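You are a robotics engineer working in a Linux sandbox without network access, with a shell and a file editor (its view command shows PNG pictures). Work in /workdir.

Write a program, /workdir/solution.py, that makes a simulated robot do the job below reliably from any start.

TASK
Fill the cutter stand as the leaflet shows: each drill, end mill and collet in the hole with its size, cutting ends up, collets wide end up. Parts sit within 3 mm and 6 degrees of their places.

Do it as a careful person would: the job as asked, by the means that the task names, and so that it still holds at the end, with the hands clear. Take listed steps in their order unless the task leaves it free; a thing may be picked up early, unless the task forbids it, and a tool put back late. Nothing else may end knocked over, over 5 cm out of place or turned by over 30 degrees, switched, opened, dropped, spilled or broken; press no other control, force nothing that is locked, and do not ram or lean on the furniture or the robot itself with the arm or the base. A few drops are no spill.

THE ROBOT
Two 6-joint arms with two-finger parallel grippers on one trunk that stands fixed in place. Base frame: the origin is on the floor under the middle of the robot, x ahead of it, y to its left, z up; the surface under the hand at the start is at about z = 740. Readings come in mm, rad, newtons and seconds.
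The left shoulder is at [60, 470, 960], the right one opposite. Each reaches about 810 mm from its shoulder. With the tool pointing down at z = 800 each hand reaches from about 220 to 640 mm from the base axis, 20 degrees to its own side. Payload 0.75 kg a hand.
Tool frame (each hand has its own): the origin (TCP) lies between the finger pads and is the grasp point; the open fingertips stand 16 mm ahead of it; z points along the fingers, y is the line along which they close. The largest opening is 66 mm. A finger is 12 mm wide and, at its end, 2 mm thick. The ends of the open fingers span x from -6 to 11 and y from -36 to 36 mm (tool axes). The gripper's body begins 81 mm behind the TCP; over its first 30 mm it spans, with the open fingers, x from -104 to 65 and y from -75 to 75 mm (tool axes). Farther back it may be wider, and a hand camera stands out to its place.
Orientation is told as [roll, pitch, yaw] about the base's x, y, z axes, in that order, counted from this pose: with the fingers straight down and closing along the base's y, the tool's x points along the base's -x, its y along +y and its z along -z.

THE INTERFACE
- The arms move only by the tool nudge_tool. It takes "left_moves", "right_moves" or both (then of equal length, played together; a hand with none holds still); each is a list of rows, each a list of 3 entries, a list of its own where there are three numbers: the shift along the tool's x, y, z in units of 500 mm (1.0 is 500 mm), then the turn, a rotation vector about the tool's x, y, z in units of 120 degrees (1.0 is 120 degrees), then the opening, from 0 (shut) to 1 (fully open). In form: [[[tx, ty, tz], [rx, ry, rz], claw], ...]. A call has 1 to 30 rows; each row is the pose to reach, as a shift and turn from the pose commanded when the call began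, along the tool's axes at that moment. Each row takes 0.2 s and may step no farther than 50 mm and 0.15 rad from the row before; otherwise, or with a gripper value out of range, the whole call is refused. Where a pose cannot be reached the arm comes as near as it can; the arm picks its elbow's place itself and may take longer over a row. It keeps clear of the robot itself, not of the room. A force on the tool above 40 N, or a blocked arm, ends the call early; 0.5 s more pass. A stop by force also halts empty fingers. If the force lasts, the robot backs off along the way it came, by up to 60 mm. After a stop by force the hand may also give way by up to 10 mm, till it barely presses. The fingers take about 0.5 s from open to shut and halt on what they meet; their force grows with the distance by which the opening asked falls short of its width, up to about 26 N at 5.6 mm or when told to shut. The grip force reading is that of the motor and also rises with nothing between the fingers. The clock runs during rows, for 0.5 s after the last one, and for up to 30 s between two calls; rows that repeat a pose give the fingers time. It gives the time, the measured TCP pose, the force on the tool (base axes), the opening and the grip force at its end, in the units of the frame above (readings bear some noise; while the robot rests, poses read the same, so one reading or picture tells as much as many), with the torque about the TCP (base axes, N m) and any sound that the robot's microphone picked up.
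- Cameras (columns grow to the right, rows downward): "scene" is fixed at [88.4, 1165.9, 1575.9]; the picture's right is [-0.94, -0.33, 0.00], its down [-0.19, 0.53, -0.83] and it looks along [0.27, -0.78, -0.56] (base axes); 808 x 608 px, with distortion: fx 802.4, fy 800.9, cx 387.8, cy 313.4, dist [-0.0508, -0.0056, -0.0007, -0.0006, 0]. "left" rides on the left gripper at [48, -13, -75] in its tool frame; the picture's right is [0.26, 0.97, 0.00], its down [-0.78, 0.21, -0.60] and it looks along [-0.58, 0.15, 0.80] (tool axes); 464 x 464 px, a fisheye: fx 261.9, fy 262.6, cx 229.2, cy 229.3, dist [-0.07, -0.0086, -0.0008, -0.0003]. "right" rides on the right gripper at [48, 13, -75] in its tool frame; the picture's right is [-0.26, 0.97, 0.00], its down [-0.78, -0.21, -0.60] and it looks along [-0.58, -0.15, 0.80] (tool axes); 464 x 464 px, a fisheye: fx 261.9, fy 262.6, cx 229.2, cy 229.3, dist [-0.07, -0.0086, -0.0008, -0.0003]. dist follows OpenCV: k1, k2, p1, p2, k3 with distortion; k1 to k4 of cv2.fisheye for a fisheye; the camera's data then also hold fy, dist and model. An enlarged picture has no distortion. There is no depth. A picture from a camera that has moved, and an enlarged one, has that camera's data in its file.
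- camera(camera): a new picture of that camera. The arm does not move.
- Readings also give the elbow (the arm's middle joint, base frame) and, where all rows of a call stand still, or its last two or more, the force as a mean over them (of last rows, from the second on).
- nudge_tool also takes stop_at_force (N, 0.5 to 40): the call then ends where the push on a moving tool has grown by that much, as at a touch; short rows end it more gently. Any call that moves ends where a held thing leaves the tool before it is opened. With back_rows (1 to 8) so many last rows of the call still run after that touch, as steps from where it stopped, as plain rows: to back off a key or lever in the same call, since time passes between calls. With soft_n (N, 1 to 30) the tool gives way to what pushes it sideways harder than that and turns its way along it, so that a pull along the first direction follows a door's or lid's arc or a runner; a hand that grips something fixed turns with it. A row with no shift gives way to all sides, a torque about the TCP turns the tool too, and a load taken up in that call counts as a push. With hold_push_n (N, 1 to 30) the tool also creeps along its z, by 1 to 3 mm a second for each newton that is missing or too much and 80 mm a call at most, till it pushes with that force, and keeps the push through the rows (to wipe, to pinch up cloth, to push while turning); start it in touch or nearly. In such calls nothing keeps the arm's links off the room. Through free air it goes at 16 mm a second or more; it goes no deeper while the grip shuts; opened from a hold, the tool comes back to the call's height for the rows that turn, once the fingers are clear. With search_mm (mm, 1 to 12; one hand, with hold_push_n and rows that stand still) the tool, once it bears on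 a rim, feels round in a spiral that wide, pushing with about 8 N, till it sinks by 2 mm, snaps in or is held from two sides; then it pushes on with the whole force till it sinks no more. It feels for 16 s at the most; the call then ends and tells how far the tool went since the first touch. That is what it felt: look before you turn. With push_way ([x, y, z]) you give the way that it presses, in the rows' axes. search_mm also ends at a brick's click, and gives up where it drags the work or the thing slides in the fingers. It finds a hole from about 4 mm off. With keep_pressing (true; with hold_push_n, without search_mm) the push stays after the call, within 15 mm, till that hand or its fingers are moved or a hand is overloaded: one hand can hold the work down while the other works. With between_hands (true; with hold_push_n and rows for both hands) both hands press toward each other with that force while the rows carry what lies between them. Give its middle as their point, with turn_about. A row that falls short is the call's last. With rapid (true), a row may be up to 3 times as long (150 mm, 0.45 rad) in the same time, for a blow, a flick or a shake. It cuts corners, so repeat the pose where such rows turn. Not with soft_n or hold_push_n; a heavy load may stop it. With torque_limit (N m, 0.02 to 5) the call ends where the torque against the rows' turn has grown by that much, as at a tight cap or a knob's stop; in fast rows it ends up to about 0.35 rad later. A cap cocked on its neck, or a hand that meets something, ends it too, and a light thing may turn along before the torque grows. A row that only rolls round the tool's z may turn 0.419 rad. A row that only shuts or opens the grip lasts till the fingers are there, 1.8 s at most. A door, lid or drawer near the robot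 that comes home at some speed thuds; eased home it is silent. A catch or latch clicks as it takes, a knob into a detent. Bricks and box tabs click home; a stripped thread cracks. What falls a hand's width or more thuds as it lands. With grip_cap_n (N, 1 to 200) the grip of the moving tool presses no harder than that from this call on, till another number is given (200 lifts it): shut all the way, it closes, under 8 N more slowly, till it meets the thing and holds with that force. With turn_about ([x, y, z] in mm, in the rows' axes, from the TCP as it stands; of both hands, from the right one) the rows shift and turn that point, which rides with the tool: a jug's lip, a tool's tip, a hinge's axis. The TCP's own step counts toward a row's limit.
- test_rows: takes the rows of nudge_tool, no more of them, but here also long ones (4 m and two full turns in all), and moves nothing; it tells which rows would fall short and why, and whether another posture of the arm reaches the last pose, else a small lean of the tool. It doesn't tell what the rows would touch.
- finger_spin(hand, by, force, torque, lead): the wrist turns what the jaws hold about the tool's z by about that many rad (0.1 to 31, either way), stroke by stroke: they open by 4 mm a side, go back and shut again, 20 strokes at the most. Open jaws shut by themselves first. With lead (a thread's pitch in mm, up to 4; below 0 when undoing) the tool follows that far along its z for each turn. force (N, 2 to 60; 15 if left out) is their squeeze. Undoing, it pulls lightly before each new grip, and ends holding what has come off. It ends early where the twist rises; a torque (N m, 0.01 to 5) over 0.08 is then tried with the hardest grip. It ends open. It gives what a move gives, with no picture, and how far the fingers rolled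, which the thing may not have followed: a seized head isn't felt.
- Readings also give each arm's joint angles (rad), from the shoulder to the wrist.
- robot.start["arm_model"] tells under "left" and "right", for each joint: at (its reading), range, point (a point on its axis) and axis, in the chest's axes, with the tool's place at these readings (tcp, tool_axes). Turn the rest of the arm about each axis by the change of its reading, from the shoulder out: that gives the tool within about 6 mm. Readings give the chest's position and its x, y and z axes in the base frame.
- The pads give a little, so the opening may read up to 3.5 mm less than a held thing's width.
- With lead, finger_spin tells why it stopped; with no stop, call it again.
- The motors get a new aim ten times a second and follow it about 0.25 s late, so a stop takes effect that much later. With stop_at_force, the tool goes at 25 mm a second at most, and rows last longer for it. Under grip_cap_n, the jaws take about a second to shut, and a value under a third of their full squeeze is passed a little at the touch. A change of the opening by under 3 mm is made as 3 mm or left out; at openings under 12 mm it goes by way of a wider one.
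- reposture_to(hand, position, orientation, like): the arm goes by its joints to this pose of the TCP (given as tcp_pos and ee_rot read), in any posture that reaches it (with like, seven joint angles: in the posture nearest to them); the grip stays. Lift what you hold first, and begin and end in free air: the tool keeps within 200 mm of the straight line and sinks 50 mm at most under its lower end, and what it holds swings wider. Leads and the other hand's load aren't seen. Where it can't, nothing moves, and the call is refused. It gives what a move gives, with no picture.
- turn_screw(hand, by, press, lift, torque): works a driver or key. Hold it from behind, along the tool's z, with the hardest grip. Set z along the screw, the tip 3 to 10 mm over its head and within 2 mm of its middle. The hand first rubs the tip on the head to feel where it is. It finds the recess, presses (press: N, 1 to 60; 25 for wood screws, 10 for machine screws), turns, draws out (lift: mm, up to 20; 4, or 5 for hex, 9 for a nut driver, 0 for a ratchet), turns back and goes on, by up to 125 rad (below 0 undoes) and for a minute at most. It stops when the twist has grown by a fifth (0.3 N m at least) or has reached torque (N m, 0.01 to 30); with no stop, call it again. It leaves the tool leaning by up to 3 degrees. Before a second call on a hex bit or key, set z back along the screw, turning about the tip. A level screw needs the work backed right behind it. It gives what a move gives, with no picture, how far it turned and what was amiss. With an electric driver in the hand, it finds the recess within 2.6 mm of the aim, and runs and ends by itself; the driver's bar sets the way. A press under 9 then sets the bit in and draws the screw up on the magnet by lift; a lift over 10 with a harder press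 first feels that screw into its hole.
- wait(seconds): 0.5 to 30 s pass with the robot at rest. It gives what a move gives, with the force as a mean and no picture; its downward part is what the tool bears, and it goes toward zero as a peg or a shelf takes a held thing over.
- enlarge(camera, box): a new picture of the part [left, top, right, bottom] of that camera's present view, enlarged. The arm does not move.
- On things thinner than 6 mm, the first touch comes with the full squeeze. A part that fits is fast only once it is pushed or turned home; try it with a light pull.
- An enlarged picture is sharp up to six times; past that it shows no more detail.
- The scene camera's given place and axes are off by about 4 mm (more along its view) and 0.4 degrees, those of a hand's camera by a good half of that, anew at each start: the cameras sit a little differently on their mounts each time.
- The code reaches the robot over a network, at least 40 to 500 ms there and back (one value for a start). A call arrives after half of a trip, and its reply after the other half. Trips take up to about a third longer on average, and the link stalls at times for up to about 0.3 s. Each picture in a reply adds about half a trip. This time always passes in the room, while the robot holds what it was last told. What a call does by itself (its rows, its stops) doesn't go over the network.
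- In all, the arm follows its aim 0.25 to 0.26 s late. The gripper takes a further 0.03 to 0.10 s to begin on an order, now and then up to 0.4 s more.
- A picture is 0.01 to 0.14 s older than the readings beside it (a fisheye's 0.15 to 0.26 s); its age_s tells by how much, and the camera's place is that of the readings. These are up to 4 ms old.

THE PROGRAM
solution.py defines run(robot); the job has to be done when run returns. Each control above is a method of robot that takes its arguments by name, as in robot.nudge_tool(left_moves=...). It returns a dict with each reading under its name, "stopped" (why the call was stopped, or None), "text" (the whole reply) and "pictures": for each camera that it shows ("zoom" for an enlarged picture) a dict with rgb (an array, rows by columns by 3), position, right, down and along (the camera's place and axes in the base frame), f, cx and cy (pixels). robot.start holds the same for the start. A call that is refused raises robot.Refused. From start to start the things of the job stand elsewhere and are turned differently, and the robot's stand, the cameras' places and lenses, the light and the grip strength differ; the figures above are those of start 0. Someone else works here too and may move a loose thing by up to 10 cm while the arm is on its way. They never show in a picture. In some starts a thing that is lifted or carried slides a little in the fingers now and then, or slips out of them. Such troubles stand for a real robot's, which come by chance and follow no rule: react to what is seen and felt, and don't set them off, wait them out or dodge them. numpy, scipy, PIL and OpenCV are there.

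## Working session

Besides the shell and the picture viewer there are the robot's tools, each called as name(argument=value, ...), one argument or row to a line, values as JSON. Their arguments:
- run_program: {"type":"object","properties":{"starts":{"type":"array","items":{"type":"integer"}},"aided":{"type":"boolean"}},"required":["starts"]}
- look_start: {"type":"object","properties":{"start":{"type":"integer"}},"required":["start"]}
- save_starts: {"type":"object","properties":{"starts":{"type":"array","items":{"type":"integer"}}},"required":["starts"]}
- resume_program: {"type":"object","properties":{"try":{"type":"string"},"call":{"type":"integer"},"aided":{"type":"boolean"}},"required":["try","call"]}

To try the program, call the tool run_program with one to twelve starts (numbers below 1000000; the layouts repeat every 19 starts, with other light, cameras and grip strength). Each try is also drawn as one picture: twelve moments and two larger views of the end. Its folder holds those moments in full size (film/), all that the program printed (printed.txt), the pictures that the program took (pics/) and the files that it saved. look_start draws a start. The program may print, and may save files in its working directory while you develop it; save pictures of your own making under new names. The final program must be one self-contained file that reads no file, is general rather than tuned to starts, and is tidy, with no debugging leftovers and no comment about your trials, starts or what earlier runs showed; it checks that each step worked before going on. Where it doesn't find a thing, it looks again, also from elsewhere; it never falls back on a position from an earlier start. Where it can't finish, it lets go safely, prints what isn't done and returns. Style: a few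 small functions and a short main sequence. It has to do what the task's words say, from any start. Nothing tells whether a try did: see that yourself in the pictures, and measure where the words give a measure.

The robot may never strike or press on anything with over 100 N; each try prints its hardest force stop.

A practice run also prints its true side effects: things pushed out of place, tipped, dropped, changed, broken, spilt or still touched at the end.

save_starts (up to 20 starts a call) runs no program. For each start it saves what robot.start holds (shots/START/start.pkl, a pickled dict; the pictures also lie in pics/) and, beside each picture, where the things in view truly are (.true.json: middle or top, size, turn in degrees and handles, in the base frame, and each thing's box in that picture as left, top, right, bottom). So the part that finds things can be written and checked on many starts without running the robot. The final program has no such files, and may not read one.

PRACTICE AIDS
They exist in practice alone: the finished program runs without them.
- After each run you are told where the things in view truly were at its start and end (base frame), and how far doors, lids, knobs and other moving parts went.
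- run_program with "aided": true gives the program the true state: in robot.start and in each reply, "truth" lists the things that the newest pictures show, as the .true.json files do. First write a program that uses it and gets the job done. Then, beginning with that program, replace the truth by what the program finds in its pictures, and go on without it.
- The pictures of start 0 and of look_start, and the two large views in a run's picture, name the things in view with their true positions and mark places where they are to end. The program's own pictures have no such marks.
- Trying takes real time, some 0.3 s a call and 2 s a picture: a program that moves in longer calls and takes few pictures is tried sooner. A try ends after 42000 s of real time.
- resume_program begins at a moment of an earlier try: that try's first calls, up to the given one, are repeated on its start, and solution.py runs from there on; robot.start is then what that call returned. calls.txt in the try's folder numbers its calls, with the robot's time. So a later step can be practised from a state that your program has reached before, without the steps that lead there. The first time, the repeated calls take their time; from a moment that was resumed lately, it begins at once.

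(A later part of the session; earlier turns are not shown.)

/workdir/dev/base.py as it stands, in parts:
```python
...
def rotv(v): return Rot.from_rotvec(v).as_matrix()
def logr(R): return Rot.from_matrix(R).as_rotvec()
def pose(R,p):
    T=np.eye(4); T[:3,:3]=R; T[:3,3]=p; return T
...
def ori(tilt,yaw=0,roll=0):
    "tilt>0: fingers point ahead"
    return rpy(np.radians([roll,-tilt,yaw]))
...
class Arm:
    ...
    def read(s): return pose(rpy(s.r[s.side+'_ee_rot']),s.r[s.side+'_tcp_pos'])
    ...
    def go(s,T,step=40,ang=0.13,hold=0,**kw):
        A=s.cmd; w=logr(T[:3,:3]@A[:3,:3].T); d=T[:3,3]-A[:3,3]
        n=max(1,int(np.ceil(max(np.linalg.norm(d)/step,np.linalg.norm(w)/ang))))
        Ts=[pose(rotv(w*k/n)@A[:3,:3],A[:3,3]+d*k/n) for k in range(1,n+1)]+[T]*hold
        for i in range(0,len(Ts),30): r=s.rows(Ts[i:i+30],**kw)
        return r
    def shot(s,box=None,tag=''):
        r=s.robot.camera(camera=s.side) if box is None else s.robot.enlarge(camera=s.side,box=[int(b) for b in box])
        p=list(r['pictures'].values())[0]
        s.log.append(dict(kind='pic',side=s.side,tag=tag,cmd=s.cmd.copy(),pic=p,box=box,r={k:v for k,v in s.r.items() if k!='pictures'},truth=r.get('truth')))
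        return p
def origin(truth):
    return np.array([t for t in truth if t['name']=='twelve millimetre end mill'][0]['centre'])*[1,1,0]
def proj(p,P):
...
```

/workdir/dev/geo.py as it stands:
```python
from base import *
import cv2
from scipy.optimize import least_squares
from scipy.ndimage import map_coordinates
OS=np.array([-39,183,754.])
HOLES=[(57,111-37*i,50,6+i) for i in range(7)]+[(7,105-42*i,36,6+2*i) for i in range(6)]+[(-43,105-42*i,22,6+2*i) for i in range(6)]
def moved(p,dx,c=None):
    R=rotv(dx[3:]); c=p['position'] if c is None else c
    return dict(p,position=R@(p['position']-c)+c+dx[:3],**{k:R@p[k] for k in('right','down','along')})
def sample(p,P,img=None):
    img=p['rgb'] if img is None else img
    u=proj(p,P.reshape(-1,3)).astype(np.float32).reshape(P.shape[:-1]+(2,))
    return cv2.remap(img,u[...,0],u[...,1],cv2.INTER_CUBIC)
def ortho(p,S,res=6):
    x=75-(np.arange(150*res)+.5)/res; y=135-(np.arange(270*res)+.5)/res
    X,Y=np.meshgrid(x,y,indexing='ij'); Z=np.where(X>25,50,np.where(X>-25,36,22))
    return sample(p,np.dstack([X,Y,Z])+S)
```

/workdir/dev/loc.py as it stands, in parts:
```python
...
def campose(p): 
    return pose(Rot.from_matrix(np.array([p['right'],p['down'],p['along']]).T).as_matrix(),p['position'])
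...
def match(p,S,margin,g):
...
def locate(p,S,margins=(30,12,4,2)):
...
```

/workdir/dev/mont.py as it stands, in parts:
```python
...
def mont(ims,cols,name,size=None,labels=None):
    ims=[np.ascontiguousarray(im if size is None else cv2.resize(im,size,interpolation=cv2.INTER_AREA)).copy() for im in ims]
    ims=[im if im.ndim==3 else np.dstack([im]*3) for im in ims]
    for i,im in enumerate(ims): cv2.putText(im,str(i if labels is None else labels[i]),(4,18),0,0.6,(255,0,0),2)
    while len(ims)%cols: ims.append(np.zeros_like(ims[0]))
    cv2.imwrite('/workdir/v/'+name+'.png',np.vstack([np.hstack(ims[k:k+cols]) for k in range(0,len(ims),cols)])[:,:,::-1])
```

```bash
cd /workdir; cat > dev/fit1.py <<'EOF'
import sys; sys.path.insert(0,'/workdir/dev')
from loc import *
import os
def data(run):
    f=f'/workdir/runs/{run}/loc.pkl'
    if os.path.exists(f): return pickle.load(open(f,'rb'))
    d=pickle.load(open(f'/workdir/runs/{run}/log.pkl','rb')); K={s:Kin(d['start']['arm_model'][s]) for s in ['left','right']}
    out=[]; last={}
    for e in d['log']:
        if e['kind']!='pic': continue
        p,n,r=locate(e['pic'],d['o']+OS); s=e['side']
        if n<7 or r>.15: continue
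        T=pose(rpy(e['r'][s+'_ee_rot']),e['r'][s+'_tcp_pos']); q=np.array(e['r'][s+'_joint angles'])[J]
        out.append(dict(side=s,tag=e['tag'],n=n,T=T,q=q,qr=K[s].ik(T,q)[0],qc=K[s].ik(e['cmd'],q)[0],C=campose(p),C0=campose(e['pic'])))
    pickle.dump((K,out),open(f,'wb')); return K,out
def grav(k,q):
    "gravity moment arms about each joint"
    T,Jm=k.fk(q,True); F=np.eye(4); pts=[]; 
    for a,p,d in zip(k.ax,k.pt,q-k.q0):
        pts.append(F[:3,:3]@p+F[:3,3]); R=rotv(a*d); F=F@pose(R,p-R@p)
    ms=[(1,(pts[1]+pts[2])/2,.8),(2,(pts[2]+pts[3])/2,.5),(3,(pts[3]+pts[4])/2,.45),(5,(T@[-15,0,-110,1])[:3],.9)]
    return np.array([sum(Jm[3:,j]@np.cross(c-pts[j],[0,0,-9.81e-3*m]) for i,c,m in ms if i>=j) for j in range(6)])
if __name__=='__main__':
  for run in ['004_start9','004_start8']:
    K,D=data(run)
    for side in K:
        E=[e for e in D if e['side']==side and e['tag']=='cal']; k=K[side]
        M=np.mean([inv(e['T'])@e['C0'] for e in E],0); M=pose(Rot.from_matrix(M[:3,:3]).as_matrix(),M[:3,3])
        for e in E: e['g']=grav(k,e['q'])
        for name,use in [('off',[0]),('off+flex',[0,1]),('+play',[0,1,2]),('+sg',[0,1,3]),('+scale',[0,1,4]),('+ecc',[0,1,4,5]),('all',[0,1,2,3,4,5])]:
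            def f(x):
                out=[]; X=x[6:].reshape(-1,6)
                for e in E:
                    B=[np.ones(6),e['g']/[1,5,3,.5,1,.2],np.clip((e['qr']-e['qc'])/.005,-1,1),np.tanh(e['g']/.05),np.sin(e['q']-k.q0),np.cos(e['q']-k.q0)-1]
                    dq=sum(X[i]*B[u] for i,u in enumerate(use))
                    C=k.fk(e['qr']+dq)@M@pose(rotv(x[3:6]),x[:3])
                    out.append(np.r_[(C[:3,3]-e['C'][:3,3])/.3,logr(C[:3,:3]@e['C'][:3,:3].T)/.002])
                return np.r_[np.ravel(out),x[:6]/[2,2,2,.005,.005,.005],x[6:]/.03]
            s=least_squares(f,np.zeros(6+6*len(use))); r=s.fun[:6*len(E)].reshape(-1,6)
            print(run,side,len(E),name,'rms',(r.std(0)*[.3,.3,.3,.115,.115,.115]).round(2))
            if name in('off+flex','all'): print((s.x[:6]*[1,1,1,57,57,57]).round(1),(s.x[6:]*1000).round().reshape(-1,6).astype(int).tolist())
EOF
time python3 dev/fit1.py
```

```text
004_start9 left 35 off rms [0.67 1.1  0.98 0.15 0.13 0.16]
004_start9 left 35 off+flex rms [0.62 1.04 0.76 0.18 0.15 0.14]
[ 2.  -0.4 -6.3 -0.3  0.2  0. ] [[-16, -10, -13, 50, -9, 25], [0, 3, 14, 0, -2, 3]]
004_start9 left 35 +play rms [0.57 1.06 0.7  0.18 0.15 0.14]
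004_start9 left 35 +sg rms [0.61 1.01 0.75 0.19 0.15 0.15]
004_start9 left 35 +scale rms [0.52 0.92 0.62 0.17 0.13 0.22]
004_start9 left 35 +ecc rms [0.48 0.73 0.61 0.2  0.15 0.21]
004_start9 left 35 all rms [0.45 0.72 0.58 0.2  0.14 0.2 ]
[ 1.2 -0.9 -5.8 -0.3  0.3  0.1] [[-19, -7, 0, 53, -13, 23], [0, 3, 7, -11, -3, -5], [0, 0, -1, 0, -2, -2], [0, -7, 0, 0, -1, 1], [7, -2, -10, -15, -12, 1], [-1, 34, -20, 10, 9, -5]]
004_start9 right 20 off rms [0.64 0.72 0.43 0.13 0.15 0.12]
004_start9 right 20 off+flex rms [0.61 0.73 0.44 0.13 0.15 0.12]
[-2.5  1.7  0.5 -0.3  0.1  0.1] [[1, -4, 5, 12, -19, -8], [0, 0, 4, 1, -5, -7]]
004_start9 right 20 +play rms [0.61 0.69 0.44 0.14 0.15 0.12]
004_start9 right 20 +sg rms [0.61 0.72 0.43 0.14 0.15 0.12]
004_start9 right 20 +scale rms [0.6  0.66 0.41 0.14 0.14 0.12]
004_start9 right 20 +ecc rms [0.5  0.66 0.33 0.13 0.15 0.12]
004_start9 right 20 all rms [0.5  0.62 0.32 0.13 0.15 0.11]
[-1.7  1.5  1.1 -0.3  0.   0.1] [[1, 15, 1, 13, -22, -8], [0, -26, 10, 3, 0, -5], [-1, 1, 1, 1, -1, 0], [0, 15, 1, 0, -1, -5], [-7, 13, -14, 4, 1, -2], [-22, -16, 19, 5, -11, -9]]
004_start8 left 36 off rms [0.48 0.97 0.59 0.18 0.14 0.1 ]
004_start8 left 36 off+flex rms [0.42 0.99 0.49 0.19 0.14 0.1 ]
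[ 1.4 -1.6 -2.2 -0.  -0.  -0. ] [[6, 4, -10, -9, -7, 4], [0, 2, 3, -1, -4, -9]]
004_start8 left 36 +play rms [0.42 0.98 0.49 0.18 0.13 0.1 ]
004_start8 left 36 +sg rms [0.42 0.99 0.49 0.19 0.14 0.1 ]
004_start8 left 36 +scale rms [0.45 0.83 0.45 0.2  0.14 0.13]
004_start8 left 36 +ecc rms [0.43 0.81 0.45 0.2  0.14 0.12]
004_start8 left 36 all rms [0.44 0.8  0.45 0.2  0.13 0.12]
[ 1.1 -2.5 -1.9 -0.  -0.  -0. ] [[5, -13, 9, -7, -7, 3], [0, 21, -17, -8, 1, -7], [0, 0, 0, 0, -1, 0], [0, -13, 9, -1, 0, 0], [7, -22, -4, -10, -8, 0], [11, 2, -3, 4, 9, 0]]
004_start8 right 20 off rms [0.67 0.45 0.62 0.13 0.2  0.08]
004_start8 right 20 off+flex rms [0.67 0.46 0.61 0.12 0.21 0.07]
[-0.7  2.5  1.5 -0.3  0.  -0.1] [[-5, -4, 12, 15, -9, -62], [0, -1, 1, 1, -2, -1]]
004_start8 right 20 +play rms [0.66 0.44 0.59 0.13 0.21 0.07]
004_start8 right 20 +sg rms [0.66 0.45 0.61 0.13 0.21 0.07]
004_start8 right 20 +scale rms [0.66 0.35 0.56 0.12 0.18 0.09]
004_start8 right 20 +ecc rms [0.53 0.38 0.46 0.11 0.18 0.09]
004_start8 right 20 all rms [0.52 0.37 0.46 0.11 0.17 0.09]
[-0.6  2.9  1.8 -0.3 -0.  -0.1] [[-4, 7, 9, 15, -10, -62], [0, -15, 0, 9, -8, -2], [0, 0, 0, 0, 1, -1], [0, 7, 9, 0, 1, -3], [-9, 6, 0, 12, 6, -1], [-27, -31, 21, 7, -4, -9]]
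real	0m42.813s
user	0m43.877s
sys	0m1.170s
```

```bash
cd /workdir; cat > dev/fit2.py <<'EOF'
from fit1 import *
for run in ['004_start9','004_start8']:
    K,D=data(run); side='left'
    E=[e for e in D if e['side']==side]; k=K[side]
    M=np.mean([inv(e['T'])@e['C0'] for e in E],0); M=pose(Rot.from_matrix(M[:3,:3]).as_matrix(),M[:3,3])
    for e in E: e['g']=grav(k,e['q'])/[1,5,3,.5,1,.2]
    def cam(x,e): return k.fk(e['qr']+x[6:12]+x[12:18]*e['g'])@M@pose(rotv(x[3:6]),x[:3])
    def f(x):
        out=[]
        for e in E:
            if e['tag']!='cal': continue
            C=cam(x,e); out.append(np.r_[(C[:3,3]-e['C'][:3,3])/.3,logr(C[:3,:3]@e['C'][:3,:3].T)/.002])
        return np.r_[np.ravel(out),x[:6]/[2,2,2,.005,.005,.005],x[6:]/.03]
    s=least_squares(f,np.zeros(18))
    for e in (E if run[-1]=='9' else E[-20:]):
        C=cam(s.x,e); print(e['tag'],e['n'],e['C'][:3,3].round(1),'res',(e['C'][:3,3]-C[:3,3]).round(1),np.degrees(logr(e['C'][:3,:3]@C[:3,:3].T)).round(2),((e['qr']-e['qc'])*1000).round().astype(int),(e['q']/.001534%1).round(1)[:0], (e['C0'][:3,3]-(e['T']@M)[:3,3]).round(1))
EOF
cd dev; python3 fit2.py
```

```text
cal 18 [ 225.1  -12.8 1009.7] res [ 0.7 -0.9  0.7] [ 0.15 -0.06  0.13] [-4 -2  0 -2  7 -4] [] [-0.5 -0.1 -0.1]
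cal 13 [213.3  92.4 887.3] res [-0.7  1.  -0.6] [ 0.01 -0.02 -0.24] [-5 17 -9 -8  8  0] [] [ 0.4 -0.2  0.4]
cal 15 [290.8   2.8 989. ] res [-0.1  0.7 -0.2] [-0.09 -0.08 -0.06] [ 5 -4  3 -7  4  4] [] [-0.6  0.2 -0.1]
cal 10 [337.4 125.2 975.7] res [-0.5  0.5 -1. ] [-0.11  0.01 -0.06] [  4   9 -11  -1   3   8] [] [-0.3 -0.1  0.4]
cal 10 [127.9  97.1 895.1] res [-1.4 -0.2  1. ] [0.4  0.17 0.22] [-10  -4  -1  -8   0  -7] [] [-0.1  0.1  0.1]
cal 12 [262.8 204.8 992.2] res [-0.3 -0.2 -0. ] [-0.02  0.08 -0.01] [  6 -11  11  -7   1  11] [] [ 0.3 -0.4  0.1]
cal 15 [404.2  99.4 972.1] res [-0.2  1.2 -1.3] [-0.18  0.19 -0.01] [ 3  2 -7 -3  2 -1] [] [-0.5  0.2 -0.1]
cal 13 [225.6 125.1 954.7] res [-0.6 -0.3 -0.2] [0.1  0.02 0.  ] [-3 12 -3 -9  0  7] [] [-0.   0.2  0.3]
cal 16 [ 358.    59.2 1026. ] res [ 1.2  1.4 -0.5] [-0.16  0.25  0.05] [ 3 -8  9 -3 -3 -8] [] [-0.9 -0.2  0.1]
cal 17 [250.  111.  906.8] res [-1.2 -0.2 -0.6] [ 0.1  -0.    0.02] [ -4  16 -11 -10  13   5] [] [ 0.2 -0.1 -0.1]
cal 11 [155.7 -79.4 907.7] res [ 0.5 -0.4  1.3] [-0.1  -0.08  0.16] [ -2   5  -3 -10   4  -6] [] [-0.1  0.1  0. ]
cal 18 [252.9 152.5 940.3] res [-0.8 -0.6  0. ] [0.01 0.1  0.38] [  5  11  -3 -11   0  13] [] [0.1 0.  0. ]
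cal 15 [252.9 -70.3 949.1] res [ 0.   0.8 -0.2] [-0.08 -0.28  0.11] [-4  3 -6 -5  7 -9] [] [-0.3  0.4  0.1]
cal 15 [378.2  65.4 991. ] res [-0.6  0.8 -0.8] [-0.13  0.09  0.06] [  1  23 -51  -5  29  10] [] [-0.3  0.2  0.2]
cal 11 [105.4  18.1 927.7] res [-0.8 -2.7  1.3] [0.29 0.07 0.46] [-4 -1  8 -9  0 -2] [] [-0.3  0.1  0.5]
cal 16 [188.6  32.8 944.7] res [-0.4 -2.   0.4] [ 0.23 -0.07  0.26] [  2  14  -3 -12   0  11] [] [-0.2 -0.3 -0.4]
cal 14 [246.  -58.3 993.7] res [-0.2 -0.3  0. ] [ 0.01 -0.27  0.07] [  5  -2   5 -12   1   2] [] [-0.4  0.2  0. ]
cal 13 [ 359.1  166.8 1023.3] res [ 0.2  0.3 -0.8] [-0.05  0.18 -0.02] [-1 12 -1 -4 -3  4] [] [-0.5 -0.3  0. ]
cal 17 [225.6 104.4 945.8] res [-0.3 -0.4  0.3] [0.2  0.16 0.13] [-3 -4 -6 -8  1  1] [] [-0.1  0.  -0.1]
cal 16 [334.1  44.1 987.9] res [0.2 0.3 0.1] [-0.18 -0.03 -0.06] [ 3 -9 12  0 -3  3] [] [-0.5 -0.4 -0.2]
cal 11 [120.1  98.  971.4] res [-1.4 -1.5 -0.2] [ 0.09 -0.22  0.09] [ -6  10  -3 -10   3  -1] [] [-0.1 -0.  -0.1]
cal 16 [293.   51.4 985.1] res [ 0.2  0.5 -0.4] [-0.13 -0.09 -0.06] [ 0 -6  8 -7 -2  9] [] [-0.3 -0.2 -0.3]
cal 14 [178.7 -69.7 906.5] res [ 0.2 -0.2  1.2] [-0.04 -0.05  0.16] [-3  0  4 -7  2 -4] [] [-0.3  0.2  0. ]
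cal 18 [ 406.7   39.6 1029.5] res [-0.2  1.8 -0.6] [-0.21  0.    0.08] [ -1   6 -16  -4   9   6] [] [-1.1 -0.3  0.3]
cal 9 [369.  101.6 999.1] res [-0.6  0.8 -1.2] [-0.12  0.11  0.07] [ -6  35 -29   1  12   3] [] [-0.2  0.2  0.2]
cal 11 [ 412.   147.6 1000.8] res [-1.6  1.2 -1.3] [-0.24 -0.15  0.05] [ -4  27 -19   1   9   7] [] [-0.5  0.1 -0. ]
cal 13 [256.6 -39.8 973.8] res [-0.3  0.9  0.5] [-0.23 -0.17 -0.08] [ 1 -3  3 -3  4 -4] [] [-0.4 -0.2 -0.2]
cal 12 [174.2 -14.4 886.8] res [-0.3 -1.   0.6] [0.18 0.02 0.25] [ -7   4 -11  -4   1  -4] [] [-0.1  0.3 -0. ]
cal 16 [212.4 187.5 982.6] res [0.3 0.4 0.8] [ 0.08  0.25 -0.12] [ 2  4  1 -9 -3 10] [] [-0.2 -0.1 -0.2]
cal 15 [210.6 152.  916.4] res [ 0.   1.5 -0.4] [ 0.15  0.25 -0.13] [ -9  -9  10 -17  -3  12] [] [-0.1 -0.1  0.2]
cal 16 [ 181.2 -109.7  975.4] res [0.1 1.  1.1] [-0.16 -0.12  0.1 ] [ -3   7 -10 -14  10  -1] [] [-0.5 -0.1 -0.1]
cal 16 [323.3  40.4 994.2] res [ 0.3  1.2 -0.3] [-0.28  0.04 -0.05] [ 0 -3  2 -9  4  7] [] [-0.2  0.1 -0.1]
cal 17 [225.8 157.9 989.5] res [-0.7 -1.5  1.2] [0.26 0.13 0.1 ] [  5  12   8 -17   0  19] [] [0.2 0.2 0.1]
cal 17 [298.1 -17.  948.4] res [-1.6  0.4  0.2] [-0.27 -0.27 -0.02] [ -6  10 -20 -10  14   6] [] [ 0.2 -0.3  0. ]
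cal 12 [317.1  66.5 963.2] res [-0.1  1.5 -0.8] [-0.29  0.05 -0.08] [  2  27 -16  -7   4  -8] [] [-0.3  0.1  0.3]
step 9 [322.3  75.6 879.8] res [-0.7  0.6 -0.8] [-0.05 -0.27 -0.24] [ 3  8 -3 -4  2  3] [] [0.1 0.1 0.2]
step 9 [322.7  78.6 877.6] res [-1.1  0.3 -0.4] [-0.04 -0.24 -0.21] [ 3 17 -9 -5  1 -1] [] [-0.1  0.   0.3]
step 10 [322.3  80.4 877. ] res [-0.5  0.3 -0.5] [ 0.01 -0.02 -0.1 ] [ 5 18 -8 -4  2 -2] [] [ 0.1  0.  -0.2]
step 10 [322.6  82.3 877.6] res [-0.5  0.1 -0.7] [ 0.05 -0.09 -0.04] [ 4 16 -7 -5  0 -3] [] [ 0.3 -0.1 -0. ]
step 10 [322.9  84.  877.5] res [-0.7 -0.1 -0.4] [ 0.04 -0.09 -0.06] [ 3 18 -9 -6 -1 -2] [] [-0.2 -0.1  0.2]
step 10 [323.   84.6 877.3] res [-0.6  0.1 -0.4] [ 0.04 -0.05 -0.06] [  0  13   1 -13  -4   5] [] [-0.1 -0.1  0.3]
step 10 [322.8  84.6 877.4] res [-0.5  0.3 -0.2] [ 0.07  0.02 -0.03] [ -2   9   8 -15  -5  12] [] [ 0.2 -0.3  0.5]
step 9 [323.6  83.  878.8] res [-0.9  0.9 -1.1] [-0.01 -0.27 -0.08] [-4  5  6 -9 -5  7] [] [ 0.3 -0.   0.5]
step 9 [324.8  81.  881.1] res [-0.9  0.7 -0.8] [ 0.05 -0.17 -0.14] [ -6   1   6 -10  -4   9] [] [ 0.3 -0.   0.5]
step 9 [325.5  79.8 882.6] res [-0.9  0.6 -0.9] [ 0.02 -0.17 -0.13] [ -8  -4   8 -11  -5  10] [] [ 0.4 -0.4  0.6]
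step 9 [326.7  77.9 884.6] res [-0.6  0.3 -0.8] [ 0.02 -0.21 -0.13] [-10  -8   8 -11  -5   9] [] [ 0.3 -0.3  0.3]
step 9 [326.2  75.3 884.1] res [-0.4  0.5 -0.7] [-0.02 -0.24 -0.2 ] [-7 -6  6 -8 -1 10] [] [ 0.2 -0.1 -0. ]
step 9 [326.1  71.9 883.8] res [-0.7  0.6 -0.8] [-0.02 -0.3  -0.18] [-8 -6  7 -8 -2  8] [] [ 0.  -0.1  0.2]
step 9 [326.1  70.  883.7] res [-0.9  1.  -1. ] [-0.03 -0.28 -0.16] [-8 -5  5 -6 -2  6] [] [ 0.4 -0.1  0.6]
step 9 [326.6  67.3 884.8] res [-0.3  0.8 -0.6] [-0.02 -0.26 -0.2 ] [-8 -6  4 -4 -1  4] [] [0.3 0.1 0.1]
step 9 [326.5  65.4 884.7] res [-0.3  0.5 -0.5] [-0.01 -0.29 -0.12] [-8 -7  6 -7 -3  6] [] [0.5 0.  0.3]
step 9 [326.4  65.  884.7] res [-0.4  0.4 -0.5] [-0.02 -0.28 -0.14] [-6 -2 -3 -1 -1  0] [] [0.4 0.1 0.3]
step 9 [326.4  65.5 884.2] res [-0.3  0.1 -0.2] [-0.01 -0.2  -0.1 ] [-4  2 -7 -7  0  1] [] [ 0.3 -0.   0.1]
step 9 [325.3  67.2 882.2] res [-0.6  0.1 -0.3] [-0.05 -0.19 -0.16] [-2  7 -8 -4  2 -2] [] [ 0.  -0.   0.1]
step 9 [324.1  69.2 879.9] res [-0.7  0.4 -0.5] [-0.02 -0.24 -0.11] [ 0 11 -8 -5  1 -2] [] [0.  0.1 0.3]
step 9 [323.5  70.5 878.4] res [-0.6  0.3 -0.6] [-0.02 -0.21 -0.13] [ 3 15 -9 -6  1 -1] [] [ 0.2 -0.1  0.3]
step 11 [322.   72.4 876.6] res [-0.8 -0.1 -0.6] [ 0.08 -0.23  0.01] [ 4 17 -6 -6  1 -1] [] [0.2 0.  0.3]
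step 11 [373.   25.9 872.8] res [0.1 0.5 0.8] [ 0.08 -0.12 -0.11] [  5  23 -13  10   5 -11] [] [ 0.3 -0.2 -0.1]
step 11 [373.5  28.  872.7] res [-0.1  0.2  0.8] [ 0.04 -0.06 -0.06] [  4  23 -12   7   3 -10] [] [ 0.2  0.  -0.3]
step 11 [373.7  28.3 872.9] res [0.  0.4 0.9] [ 0.01 -0.04 -0.05] [ 1 17 -2  1  0 -4] [] [ 0.1 -0.1 -0.3]
step 10 [373.9  28.6 873.3] res [0.2 0.7 1. ] [ 0.05 -0.03 -0.1 ] [-1 12  6  0  0  2] [] [ 0.2 -0.3  0. ]
step 10 [374.7  27.1 875.5] res [0.1 0.8 0.5] [ 0.06 -0.19 -0.13] [-3  7  5  5  1 -2] [] [ 0.1  0.2 -0.2]
step 9 [376.   24.9 878.5] res [0.  0.6 0.4] [ 0.01 -0.28 -0.16] [-5  2  5  2  0  0] [] [ 0.2 -0.1 -0. ]
step 9 [376.8  22.  882.4] res [0.  1.  0.7] [ 0.06 -0.12 -0.07] [-5 -2  0  6  1 -3] [] [ 0.1  0.1 -0.2]
step 8 [376.1  21.1 882.2] res [-0.2  1.2 -0. ] [ 0.   -0.59 -0.2 ] [-5 -6  5  4  0 -1] [] [ 0.4 -0.1 -0.3]
step 8 [376.3  18.8 881.8] res [-0.   0.8  0.2] [ 0.01 -0.39 -0.12] [-6 -5  6  2 -2  0] [] [ 0.3 -0.2 -0.3]
step 8 [376.6  16.6 882.5] res [0.2 1.  0.4] [ 0.   -0.25 -0.18] [-5 -5  4  1  1  0] [] [0.2 0.  0. ]
step 8 [377.1  14.9 882.8] res [0.1 0.6 0.7] [ 0.03 -0.15 -0.16] [-7 -6  5  0  0  1] [] [-0.2 -0.3 -0.3]
step 8 [376.8  12.7 882.1] res [0.1 1.  0.1] [ 0.   -0.36 -0.22] [-6 -4  2  5  1 -2] [] [ 0.1  0.2 -0.3]
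step 8 [377.1  10.7 882.6] res [-0.   1.   0.5] [-0.03 -0.34 -0.18] [-6 -4  2  2  1 -2] [] [0.2 0.  0.3]
step 8 [376.8   8.8 881.9] res [0.2 1.  0.2] [-0.02 -0.38 -0.22] [-5 -4  3  3  2 -1] [] [ 0.4 -0.  -0.4]
step 8 [376.8   8.6 881.8] res [0.2 1.  0.3] [ 0.02 -0.32 -0.18] [-3  2 -7  6  4 -4] [] [ 0.4  0.  -0.2]
step 8 [376.6   8.7 881.2] res [-0.1  0.9  0.6] [ 0.05 -0.26 -0.15] [ -2   8 -16   8   4 -10] [] [-0.1 -0.1  0.1]
step 8 [375.5  10.5 877.9] res [0.3 0.8 0.5] [ 0.05 -0.2  -0.15] [  1  12 -13   6   4  -5] [] [ 0.3  0.  -0.3]
step 10 [374.3  12.4 875.3] res [0.3 0.6 1.1] [ 0.02 -0.02 -0.07] [  2  18 -12   5   3  -6] [] [ 0.4  0.1 -0.1]
step 12 [373.6  14.3 872.6] res [0.2 0.7 0.7] [-0.   -0.09 -0.12] [  4  22 -13   8   3  -9] [] [ 0.3  0.1 -0.3]
step 12 [373.8  16.  871.7] res [0.2 0.8 1.1] [ 0.03 -0.07 -0.11] [  4  27 -16   8   3 -10] [] [ 0.3 -0.1  0.3]
```

```bash
cd /workdir; cat > solution.py <<'EOF'
import sys; sys.path.insert(0,'/workdir/dev')
from base import *
def run(robot):
    log=[]; o=origin(robot.start['truth'])
    L=Arm(robot,'left',log); R=Arm(robot,'right',log)
    L.go(pose(ori(0),[300,450,1100]))
    sc=robot.start['pictures']['scene']
    p=np.array([380,-200,1000.]); v=sc['position']-p; el=np.degrees(np.arctan2(v[2],np.hypot(*v[:2])))
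    def z(c,h,tag):
        P=c+np.array([[a,b,d] for a in(-1,1) for b in(-1,1) for d in(-1,1)])*h
        u=proj(sc,P); b=np.clip(np.r_[u.min(0),u.max(0)],0,[807,607,807,607]).astype(int).tolist()
        r=robot.enlarge(camera='scene',box=b); log.append(dict(kind='scene',pic=r['pictures']['zoom'],box=b,T=R.read(),tag=tag))
    v/=np.linalg.norm(v); dn=np.array([0,0,-1.])+v*v[2]; dn/=np.linalg.norm(dn)
    for tag,Rm in (('side',np.c_[np.cross(-v,dn),-v,dn]),('back',np.c_[v,np.cross(dn,v),dn])):
        R.go(pose(Rm,p),hold=3)
        for c in (0.15,1):
            R.claw=c; R.go(R.cmd,hold=6)
            T=R.read(); z((T@[-10,0,-70,1])[:3],70,tag); z((T@[0,0,-10,1])[:3],25,tag)
    for A,y in ((R,-250),(L,250)):
        A.go(pose(ori(0),[330,y,860]),hold=3)
        for c in (1,.6,.3,0):
            A.claw=c; A.go(A.cmd,hold=6); A.shot(tag='fing'); A.shot([130,100,330,300],tag='fing')
    pickle.dump(dict(log=log,o=o,start=robot.start),open('log.pkl','wb'))
EOF
```

```text
(no output)
```

run_program(
  starts=[5],
  aided=true,
)

```text
start 5: the program ran to its end; ended at 50 s after 41 calls; force stops 0; side effects: none; picture: runs/005_start5/film.png
truly, at the start (base frame, mm): six millimetre collet middle [380.0, -260.0, 771.0], turned -90.0 degrees; eight millimetre collet middle [445.0, -195.0, 771.0], turned -90.0 degrees; ten millimetre collet middle [380.0, -130.0, 771.0], turned -90.0 degrees; twelve millimetre collet middle [467.0, -310.0, 771.0], turned 6.0 degrees; fourteen millimetre collet middle [415.0, -84.0, 771.0], turned 167.0 degrees; sixteen millimetre collet middle [380.0, -195.0, 771.0], turned -90.0 degrees; six millimetre end mill middle [548.0, -143.0, 770.0], turned -90.0 degrees; eight millimetre end mill middle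 [548.0, -303.0, 772.0], turned -90.0 degrees; ten millimetre end mill middle [548.0, -223.0, 773.0], turned -90.0 degrees; twelve millimetre end mill middle [548.0, -103.0, 774.0], turned -90.0 degrees; fourteen millimetre end mill middle [548.0, -263.0, 776.0], turned -90.0 degrees; sixteen millimetre end mill middle [548.0, -183.0, 777.0], turned -90.0 degrees; six millimetre jobber drill middle [464.0, 433.0, 770.0], turned -90.0 degrees; seven millimetre jobber drill middle [469.0, 293.0, 771.0], turned -90.0 degrees; eight millimetre jobber drill middle [472.0, 363.0, 772.0], turned -90.0 degrees; nine millimetre jobber drill middle [474.0, 468.0, 772.0], turned -90.0 degrees
truly, at the end (base frame, mm): six millimetre collet middle [380.0, -260.0, 771.0], turned -90.0 degrees; eight millimetre collet middle [445.0, -195.0, 771.0], turned -90.0 degrees; ten millimetre collet middle [380.0, -130.0, 771.0], turned -90.0 degrees; twelve millimetre collet middle [467.0, -310.0, 771.0], turned 6.0 degrees; fourteen millimetre collet middle [415.0, -84.0, 771.0], turned 167.0 degrees; sixteen millimetre collet middle [380.0, -195.0, 771.0], turned -90.0 degrees; six millimetre end mill middle [548.0, -143.0, 770.0], turned -90.0 degrees; eight millimetre end mill middle [548.0, -303.0, 772.0], turned -90.0 degrees; ten millimetre end mill middle [548.0, -223.0, 773.0], turned -90.0 degrees; twelve millimetre end mill middle [548.0, -103.0, 774.0], turned -90.0 degrees; fourteen millimetre end mill middle [548.0, -263.0, 776.0], turned -90.0 degrees; sixteen millimetre end mill middle [548.0, -183.0, 777.0], turned -90.0 degrees; six millimetre jobber drill middle [464.0, 433.0, 770.0], turned -90.0 degrees; seven millimetre jobber drill middle [469.0, 293.0, 771.0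], turned -90.0 degrees; eight millimetre jobber drill middle [472.0, 363.0, 772.0], turned -90.0 degrees; nine millimetre jobber drill middle [474.0, 468.0, 772.0], turned -90.0 degrees
```

```bash
cd /workdir; python3 - <<'EOF'
import sys; sys.path.insert(0,'dev')
from geo import *; from mont import mont
d=pickle.load(open('runs/005_start5/log.pkl','rb'))
E=[x for x in d['log'] if x['kind']=='scene']; ims=[]
for i in (0,4,6,5):
    e=E[i]; a=np.arange(-150,150,.5) if i!=5 else np.arange(-50,50,1/6); b=np.arange(-220,40,.5) if i!=5 else np.arange(-60,26.6,1/6)
    A,B=np.meshgrid(a,b); P=np.dstack([A,A*0,B]) if e['tag']=='side' else np.dstack([A*0,A,B])
    im=sample(e['pic'],P@e['T'][:3,:3].T+e['T'][:3,3]); im=(255*(im/255.)**.6).astype(np.uint8)
    st=50 if i!=5 else 10
    for k,v in enumerate(a):
        if abs(v/st-round(v/st))<1e-6: im[::3,k]=(255,0,0); cv2.putText(im,str(round(v)),(k+2,515),0,.4,(255,0,0))
    for k,v in enumerate(b):
        if abs(v/st-round(v/st))<1e-6: im[k,::3]=(255,0,0); cv2.putText(im,str(round(v)),(2,k-2),0,.4,(255,0,0))
    ims.append(im)
mont(ims,2,'a')
P=[x for x in d['log'] if x['kind']=='pic']
print([x['r'][x['side']+'_finger_gap'] for x in P])
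mont([P[i]['pic']['rgb'] for i in (1,5,7,9,13,15)],3,'b')
EOF
```

```text
[65.7, 65.7, 39.6, 39.6, 19.6, 19.6, 0.0, 0.0, 66.0, 66.0, 40.0, 40.0, 20.0, 20.0, 0.0, 0.0]
```

View /workdir/v/a.png

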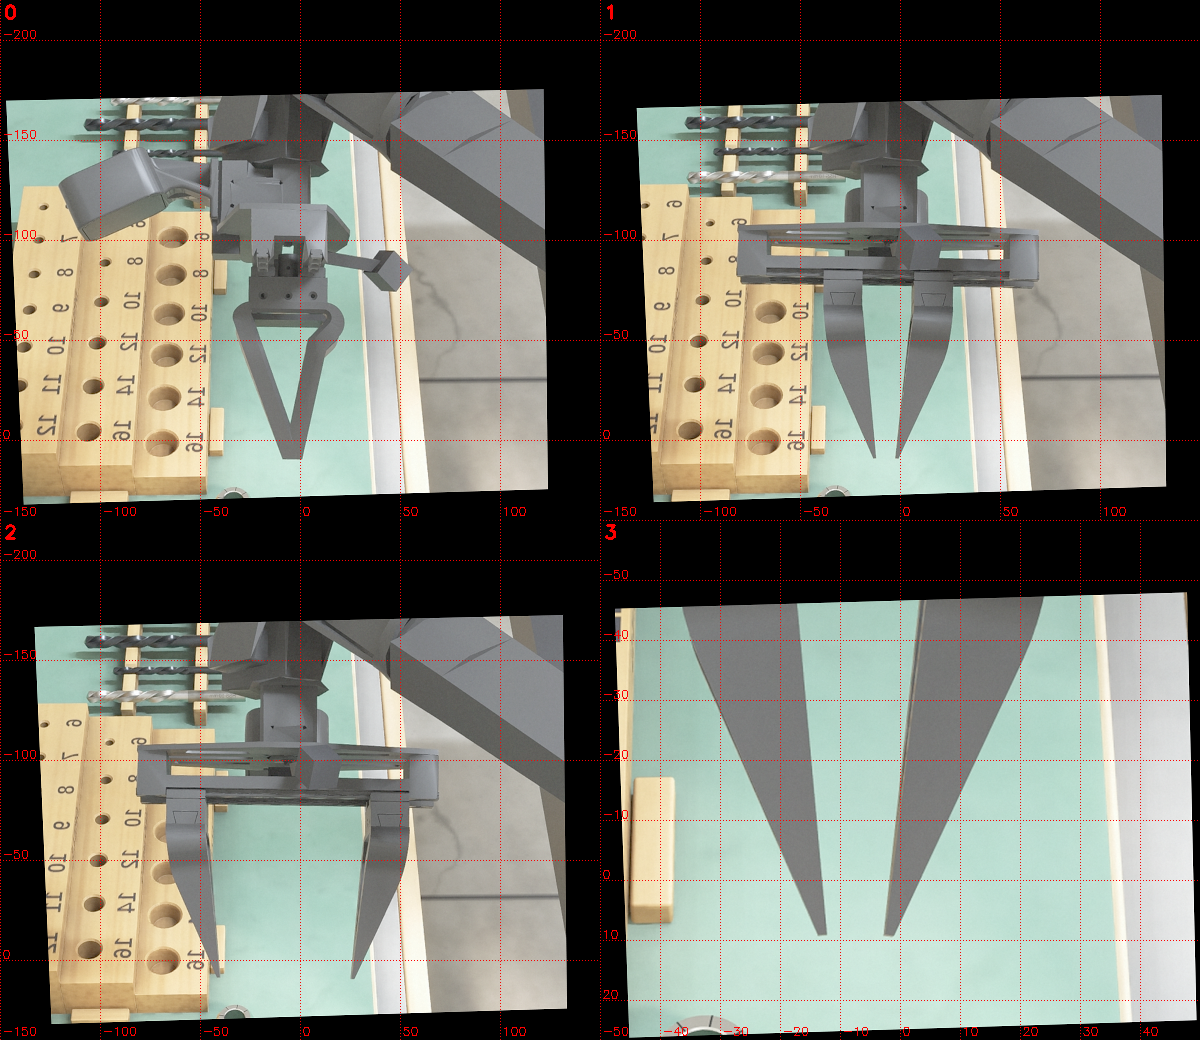

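View /workdir/v/b.png

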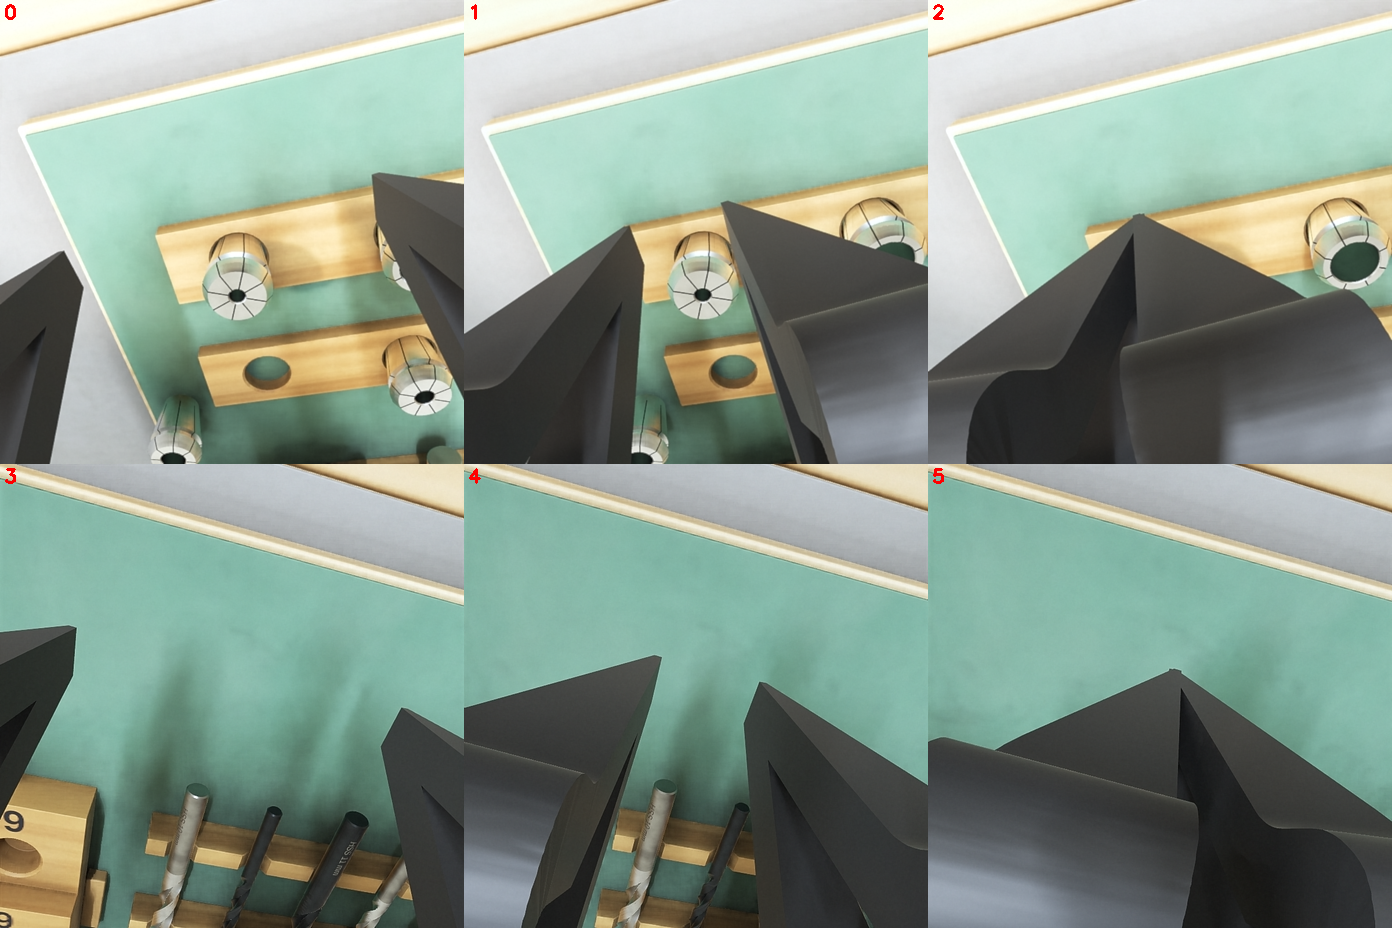

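```bash
cd /workdir; cat > dev/fit3.py <<'EOF'
from loc import *
import os
def rx(a): return rotv(np.asarray(a)[...,None]*[1,0,0])
def ry(a): return rotv(np.asarray(a)[...,None]*[0,1,0])
def rz(a): return rotv(np.asarray(a)[...,None]*[0,0,1])
TOOL=np.array([[0,0,1],[0,1,0],[-1,0,0.]])
L=np.array([305.94,300,199.7])
def fk(sh,q,L=L):
    A=rz(q[...,0])@ry(q[...,1]); B=A@ry(q[...,2]); C=B@rx(q[...,3]); D=C@ry(q[...,4])@rx(q[...,5])
    return D@TOOL, sh+L[0]*A[...,0]+L[1]*B[...,0]+L[2]*D[...,0], (A,B,C,D)
def ik(sh,T):
    w=T[:3,3]-L[2]*T[:3,2]-sh; d=np.linalg.norm(w); b=np.arccos((d*d-L[0]**2-L[1]**2)/(2*L[0]*L[1]))
    q1=np.arctan2(w[1],w[0]); q2=-np.arcsin(w[2]/d)-np.arctan2(L[1]*np.sin(b),L[0]+L[1]*np.cos(b))
    W=(rz(q1)@ry(q2+b)).T@T[:3,:3]@TOOL.T
    return np.array([q1,q2,b,np.arctan2(W[1,0],-W[2,0]),np.arccos(W[0,0]),np.arctan2(W[0,1],W[0,2])])
def grav(q):
    R,p,(A,B,C,D)=fk(0,q); h=R@np.array([-15,0,-110.])+L[2]*D[...,0]
    m3=.9*h; m2=m3+(.9*L[1]+150)*B[...,0]; m1=m2+(1.85*L[0]+120)*A[...,0]
    t=lambda m,ax:(np.cross(m,[0,0,-9.81e-3])*ax).sum(-1)
    return np.stack([0*q[...,0],t(m1,A[...,1]),t(m2,A[...,1]),t(m3,B[...,0]),t(m3,C[...,1]),t(m3,D[...,0])],-1)
def data(run):
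    f=f'/workdir/runs/{run}/loc2.pkl'
    if os.path.exists(f): return pickle.load(open(f,'rb'))
    d=pickle.load(open(f'/workdir/runs/{run}/log.pkl','rb')); out=[]; S=d['o']+OS
    for e in d['log']:
        if e['kind']!='pic' or e['tag']!='cal': continue
        p,n,r=locate(e['pic'],S); s=e['side']
        if n<7 or r>.15: continue
        ms=[m for m in match(p,S,2,p['rgb'][...,0].astype(np.float32)) if m[2]>.8 and np.abs(m[3]).max()<.6]
        T=pose(rpy(e['r'][s+'_ee_rot']),e['r'][s+'_tcp_pos']); sh=np.array([60,470 if s=='left' else -470,960.])
        out.append(dict(side=s,T=T,sh=sh,q=ik(sh,T),qc=ik(sh,e['cmd']),C0=campose(e['pic']),P=np.array([m[0] for m in ms]),U=np.array([m[1] for m in ms]),S=S,qj=e['r'][s+'_joint angles']))
    pickle.dump(out,open(f,'wb')); return out
if __name__=='__main__':
  intr=dict(f=261.9,fy=262.6,cx=229.2,cy=229.3,dist=[-0.07,-0.0086,-0.0008,-0.0003],model='fisheye',position=np.zeros(3),right=[1,0,0],down=[0,1,0],along=[0,0,1])
  for run in ['004_start9','004_start8']:
    D=data(run); st=pickle.load(open(f'/workdir/runs/{run}/log.pkl','rb'))['start']
    for side in('left','right'):
        intr.update({k:st['pictures'][side][k] for k in('f','fy','cx','cy','dist')})
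        E=[e for e in D if e['side']==side]; 
        if side=='left': print(E[0]['q'],E[0]['qj'],intr)
        M=np.mean([inv(e['T'])@e['C0'] for e in E],0); M=pose(Rot.from_matrix(M[:3,:3]).as_matrix(),M[:3,3])
        Q=np.array([e['q'] for e in E]); G=grav(Q); idx=np.concatenate([[i]*len(e['P']) for i,e in enumerate(E)]); P=np.vstack([e['P'] for e in E]); U=np.vstack([e['U'] for e in E]); S=E[0]['S']
        PL=np.clip((Q-np.array([e['qc'] for e in E]))/.005,-1,1)
        terms=dict(mount=[2,2,3,.005,.005,.005],off=[.02]*3+[.04]*3,flex=[1e-6,.002,.004,.02,.02,.03],stand=[1,1,1,.005,.005,.005],link=[2,2,2],scale=[.01],c=[1,1],play=[.003]*6,ecc=[.01]*12,ecc2=[.003]*12,sg=[.005]*6)
        for use in [['mount','off','flex']+u for u in ([],['stand'],['stand','link'],['stand','scale'],['stand','c'],['stand','play'],['stand','sg'],['stand','ecc'],['stand','ecc','ecc2'])]:
            sig=np.concatenate([terms[u] for u in use])
            def f(y):
                x=y*sig; V={k:np.zeros(len(v)) for k,v in terms.items()}; i=0
                for u in use: V[u]=x[i:i+len(terms[u])]; i+=len(terms[u])
                q=Q+V['off']+V['flex']*G+V['play']*PL+V['ecc'][:6]*np.sin(Q)+V['ecc'][6:]*np.cos(Q)+V['ecc2'][:6]*np.sin(2*Q)+V['ecc2'][6:]*np.cos(2*Q)+V['sg']*np.tanh(G/.05)
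                R,p,_=fk(E[0]['sh'],q,L+V['link']); Mm=M@pose(rotv(V['mount'][3:]),V['mount'][:3])
                Pw=(P-S)@rotv(V['stand'][3:]).T*(1+V['scale'])+S+V['stand'][:3]
                X=(np.einsum('nji,nj->ni',R[idx],Pw-p[idx])-Mm[:3,3])@Mm[:3,:3]
                r=(proj(intr,X)+V['c']-U)*np.linalg.norm(X,axis=1)[:,None]/262
                f.V=V; return np.r_[r.ravel()/1.5,y]
            s=least_squares(f,np.zeros(len(sig))); f(s.x)
            print(run,side,use[3:],'rms mm %.2f'%(s.fun[:-len(sig)].std()*1.5),'mount',f.V['mount'][:3].round(1),(f.V[use[-1]]*(1000 if use[-1] in('play','ecc','ecc2','flex','sg','scale') else 1)).round(1))
EOF
cd dev; time python3 fit3.py
```

```text
[-1.224 -0.93   1.174  0.355  1.169 -1.68 ] [1.223, 0.445, 0.0, 1.37, -0.354, 1.169, 1.679] {'f': 261.9, 'fy': 262.6, 'cx': 229.2, 'cy': 229.3, 'dist': array([-0.07 , -0.009, -0.001, -0.   ]), 'model': 'fisheye', 'position': array([0., 0., 0.]), 'right': [1, 0, 0], 'down': [0, 1, 0], 'along': [0, 0, 1]}Traceback (most recent call last):
  File "/workdir/dev/fit3.py", line 42, in <module>
    Q=np.array([e['q'] for e in E]); G=grav(Q); idx=np.concatenate([[i]*len(e['P']) for i,e in enumerate(E)]); P=np.vstack([e['P'] for e in E]); U=np.vstack([e['U'] for e in E]); S=E[0]['S']
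                                                                                                                 ~~~~~~~~~^^^^^^^^^^^^^^^^^^^^^
    return _nx.concatenate(arrs, 0, dtype=dtype, casting=casting)
           ~~~~~~~~~~~~~~~^^^^^^^^^^^^^^^^^^^^^^^^^^^^^^^^^^^^^^^
ValueError: all the input array dimensions except for the concatenation axis must match exactly, but along dimension 1, the array at index 0 has size 3 and the array at index 22 has size 0

real	0m9.669s
user	0m9.181s
sys	0m0.558s
```

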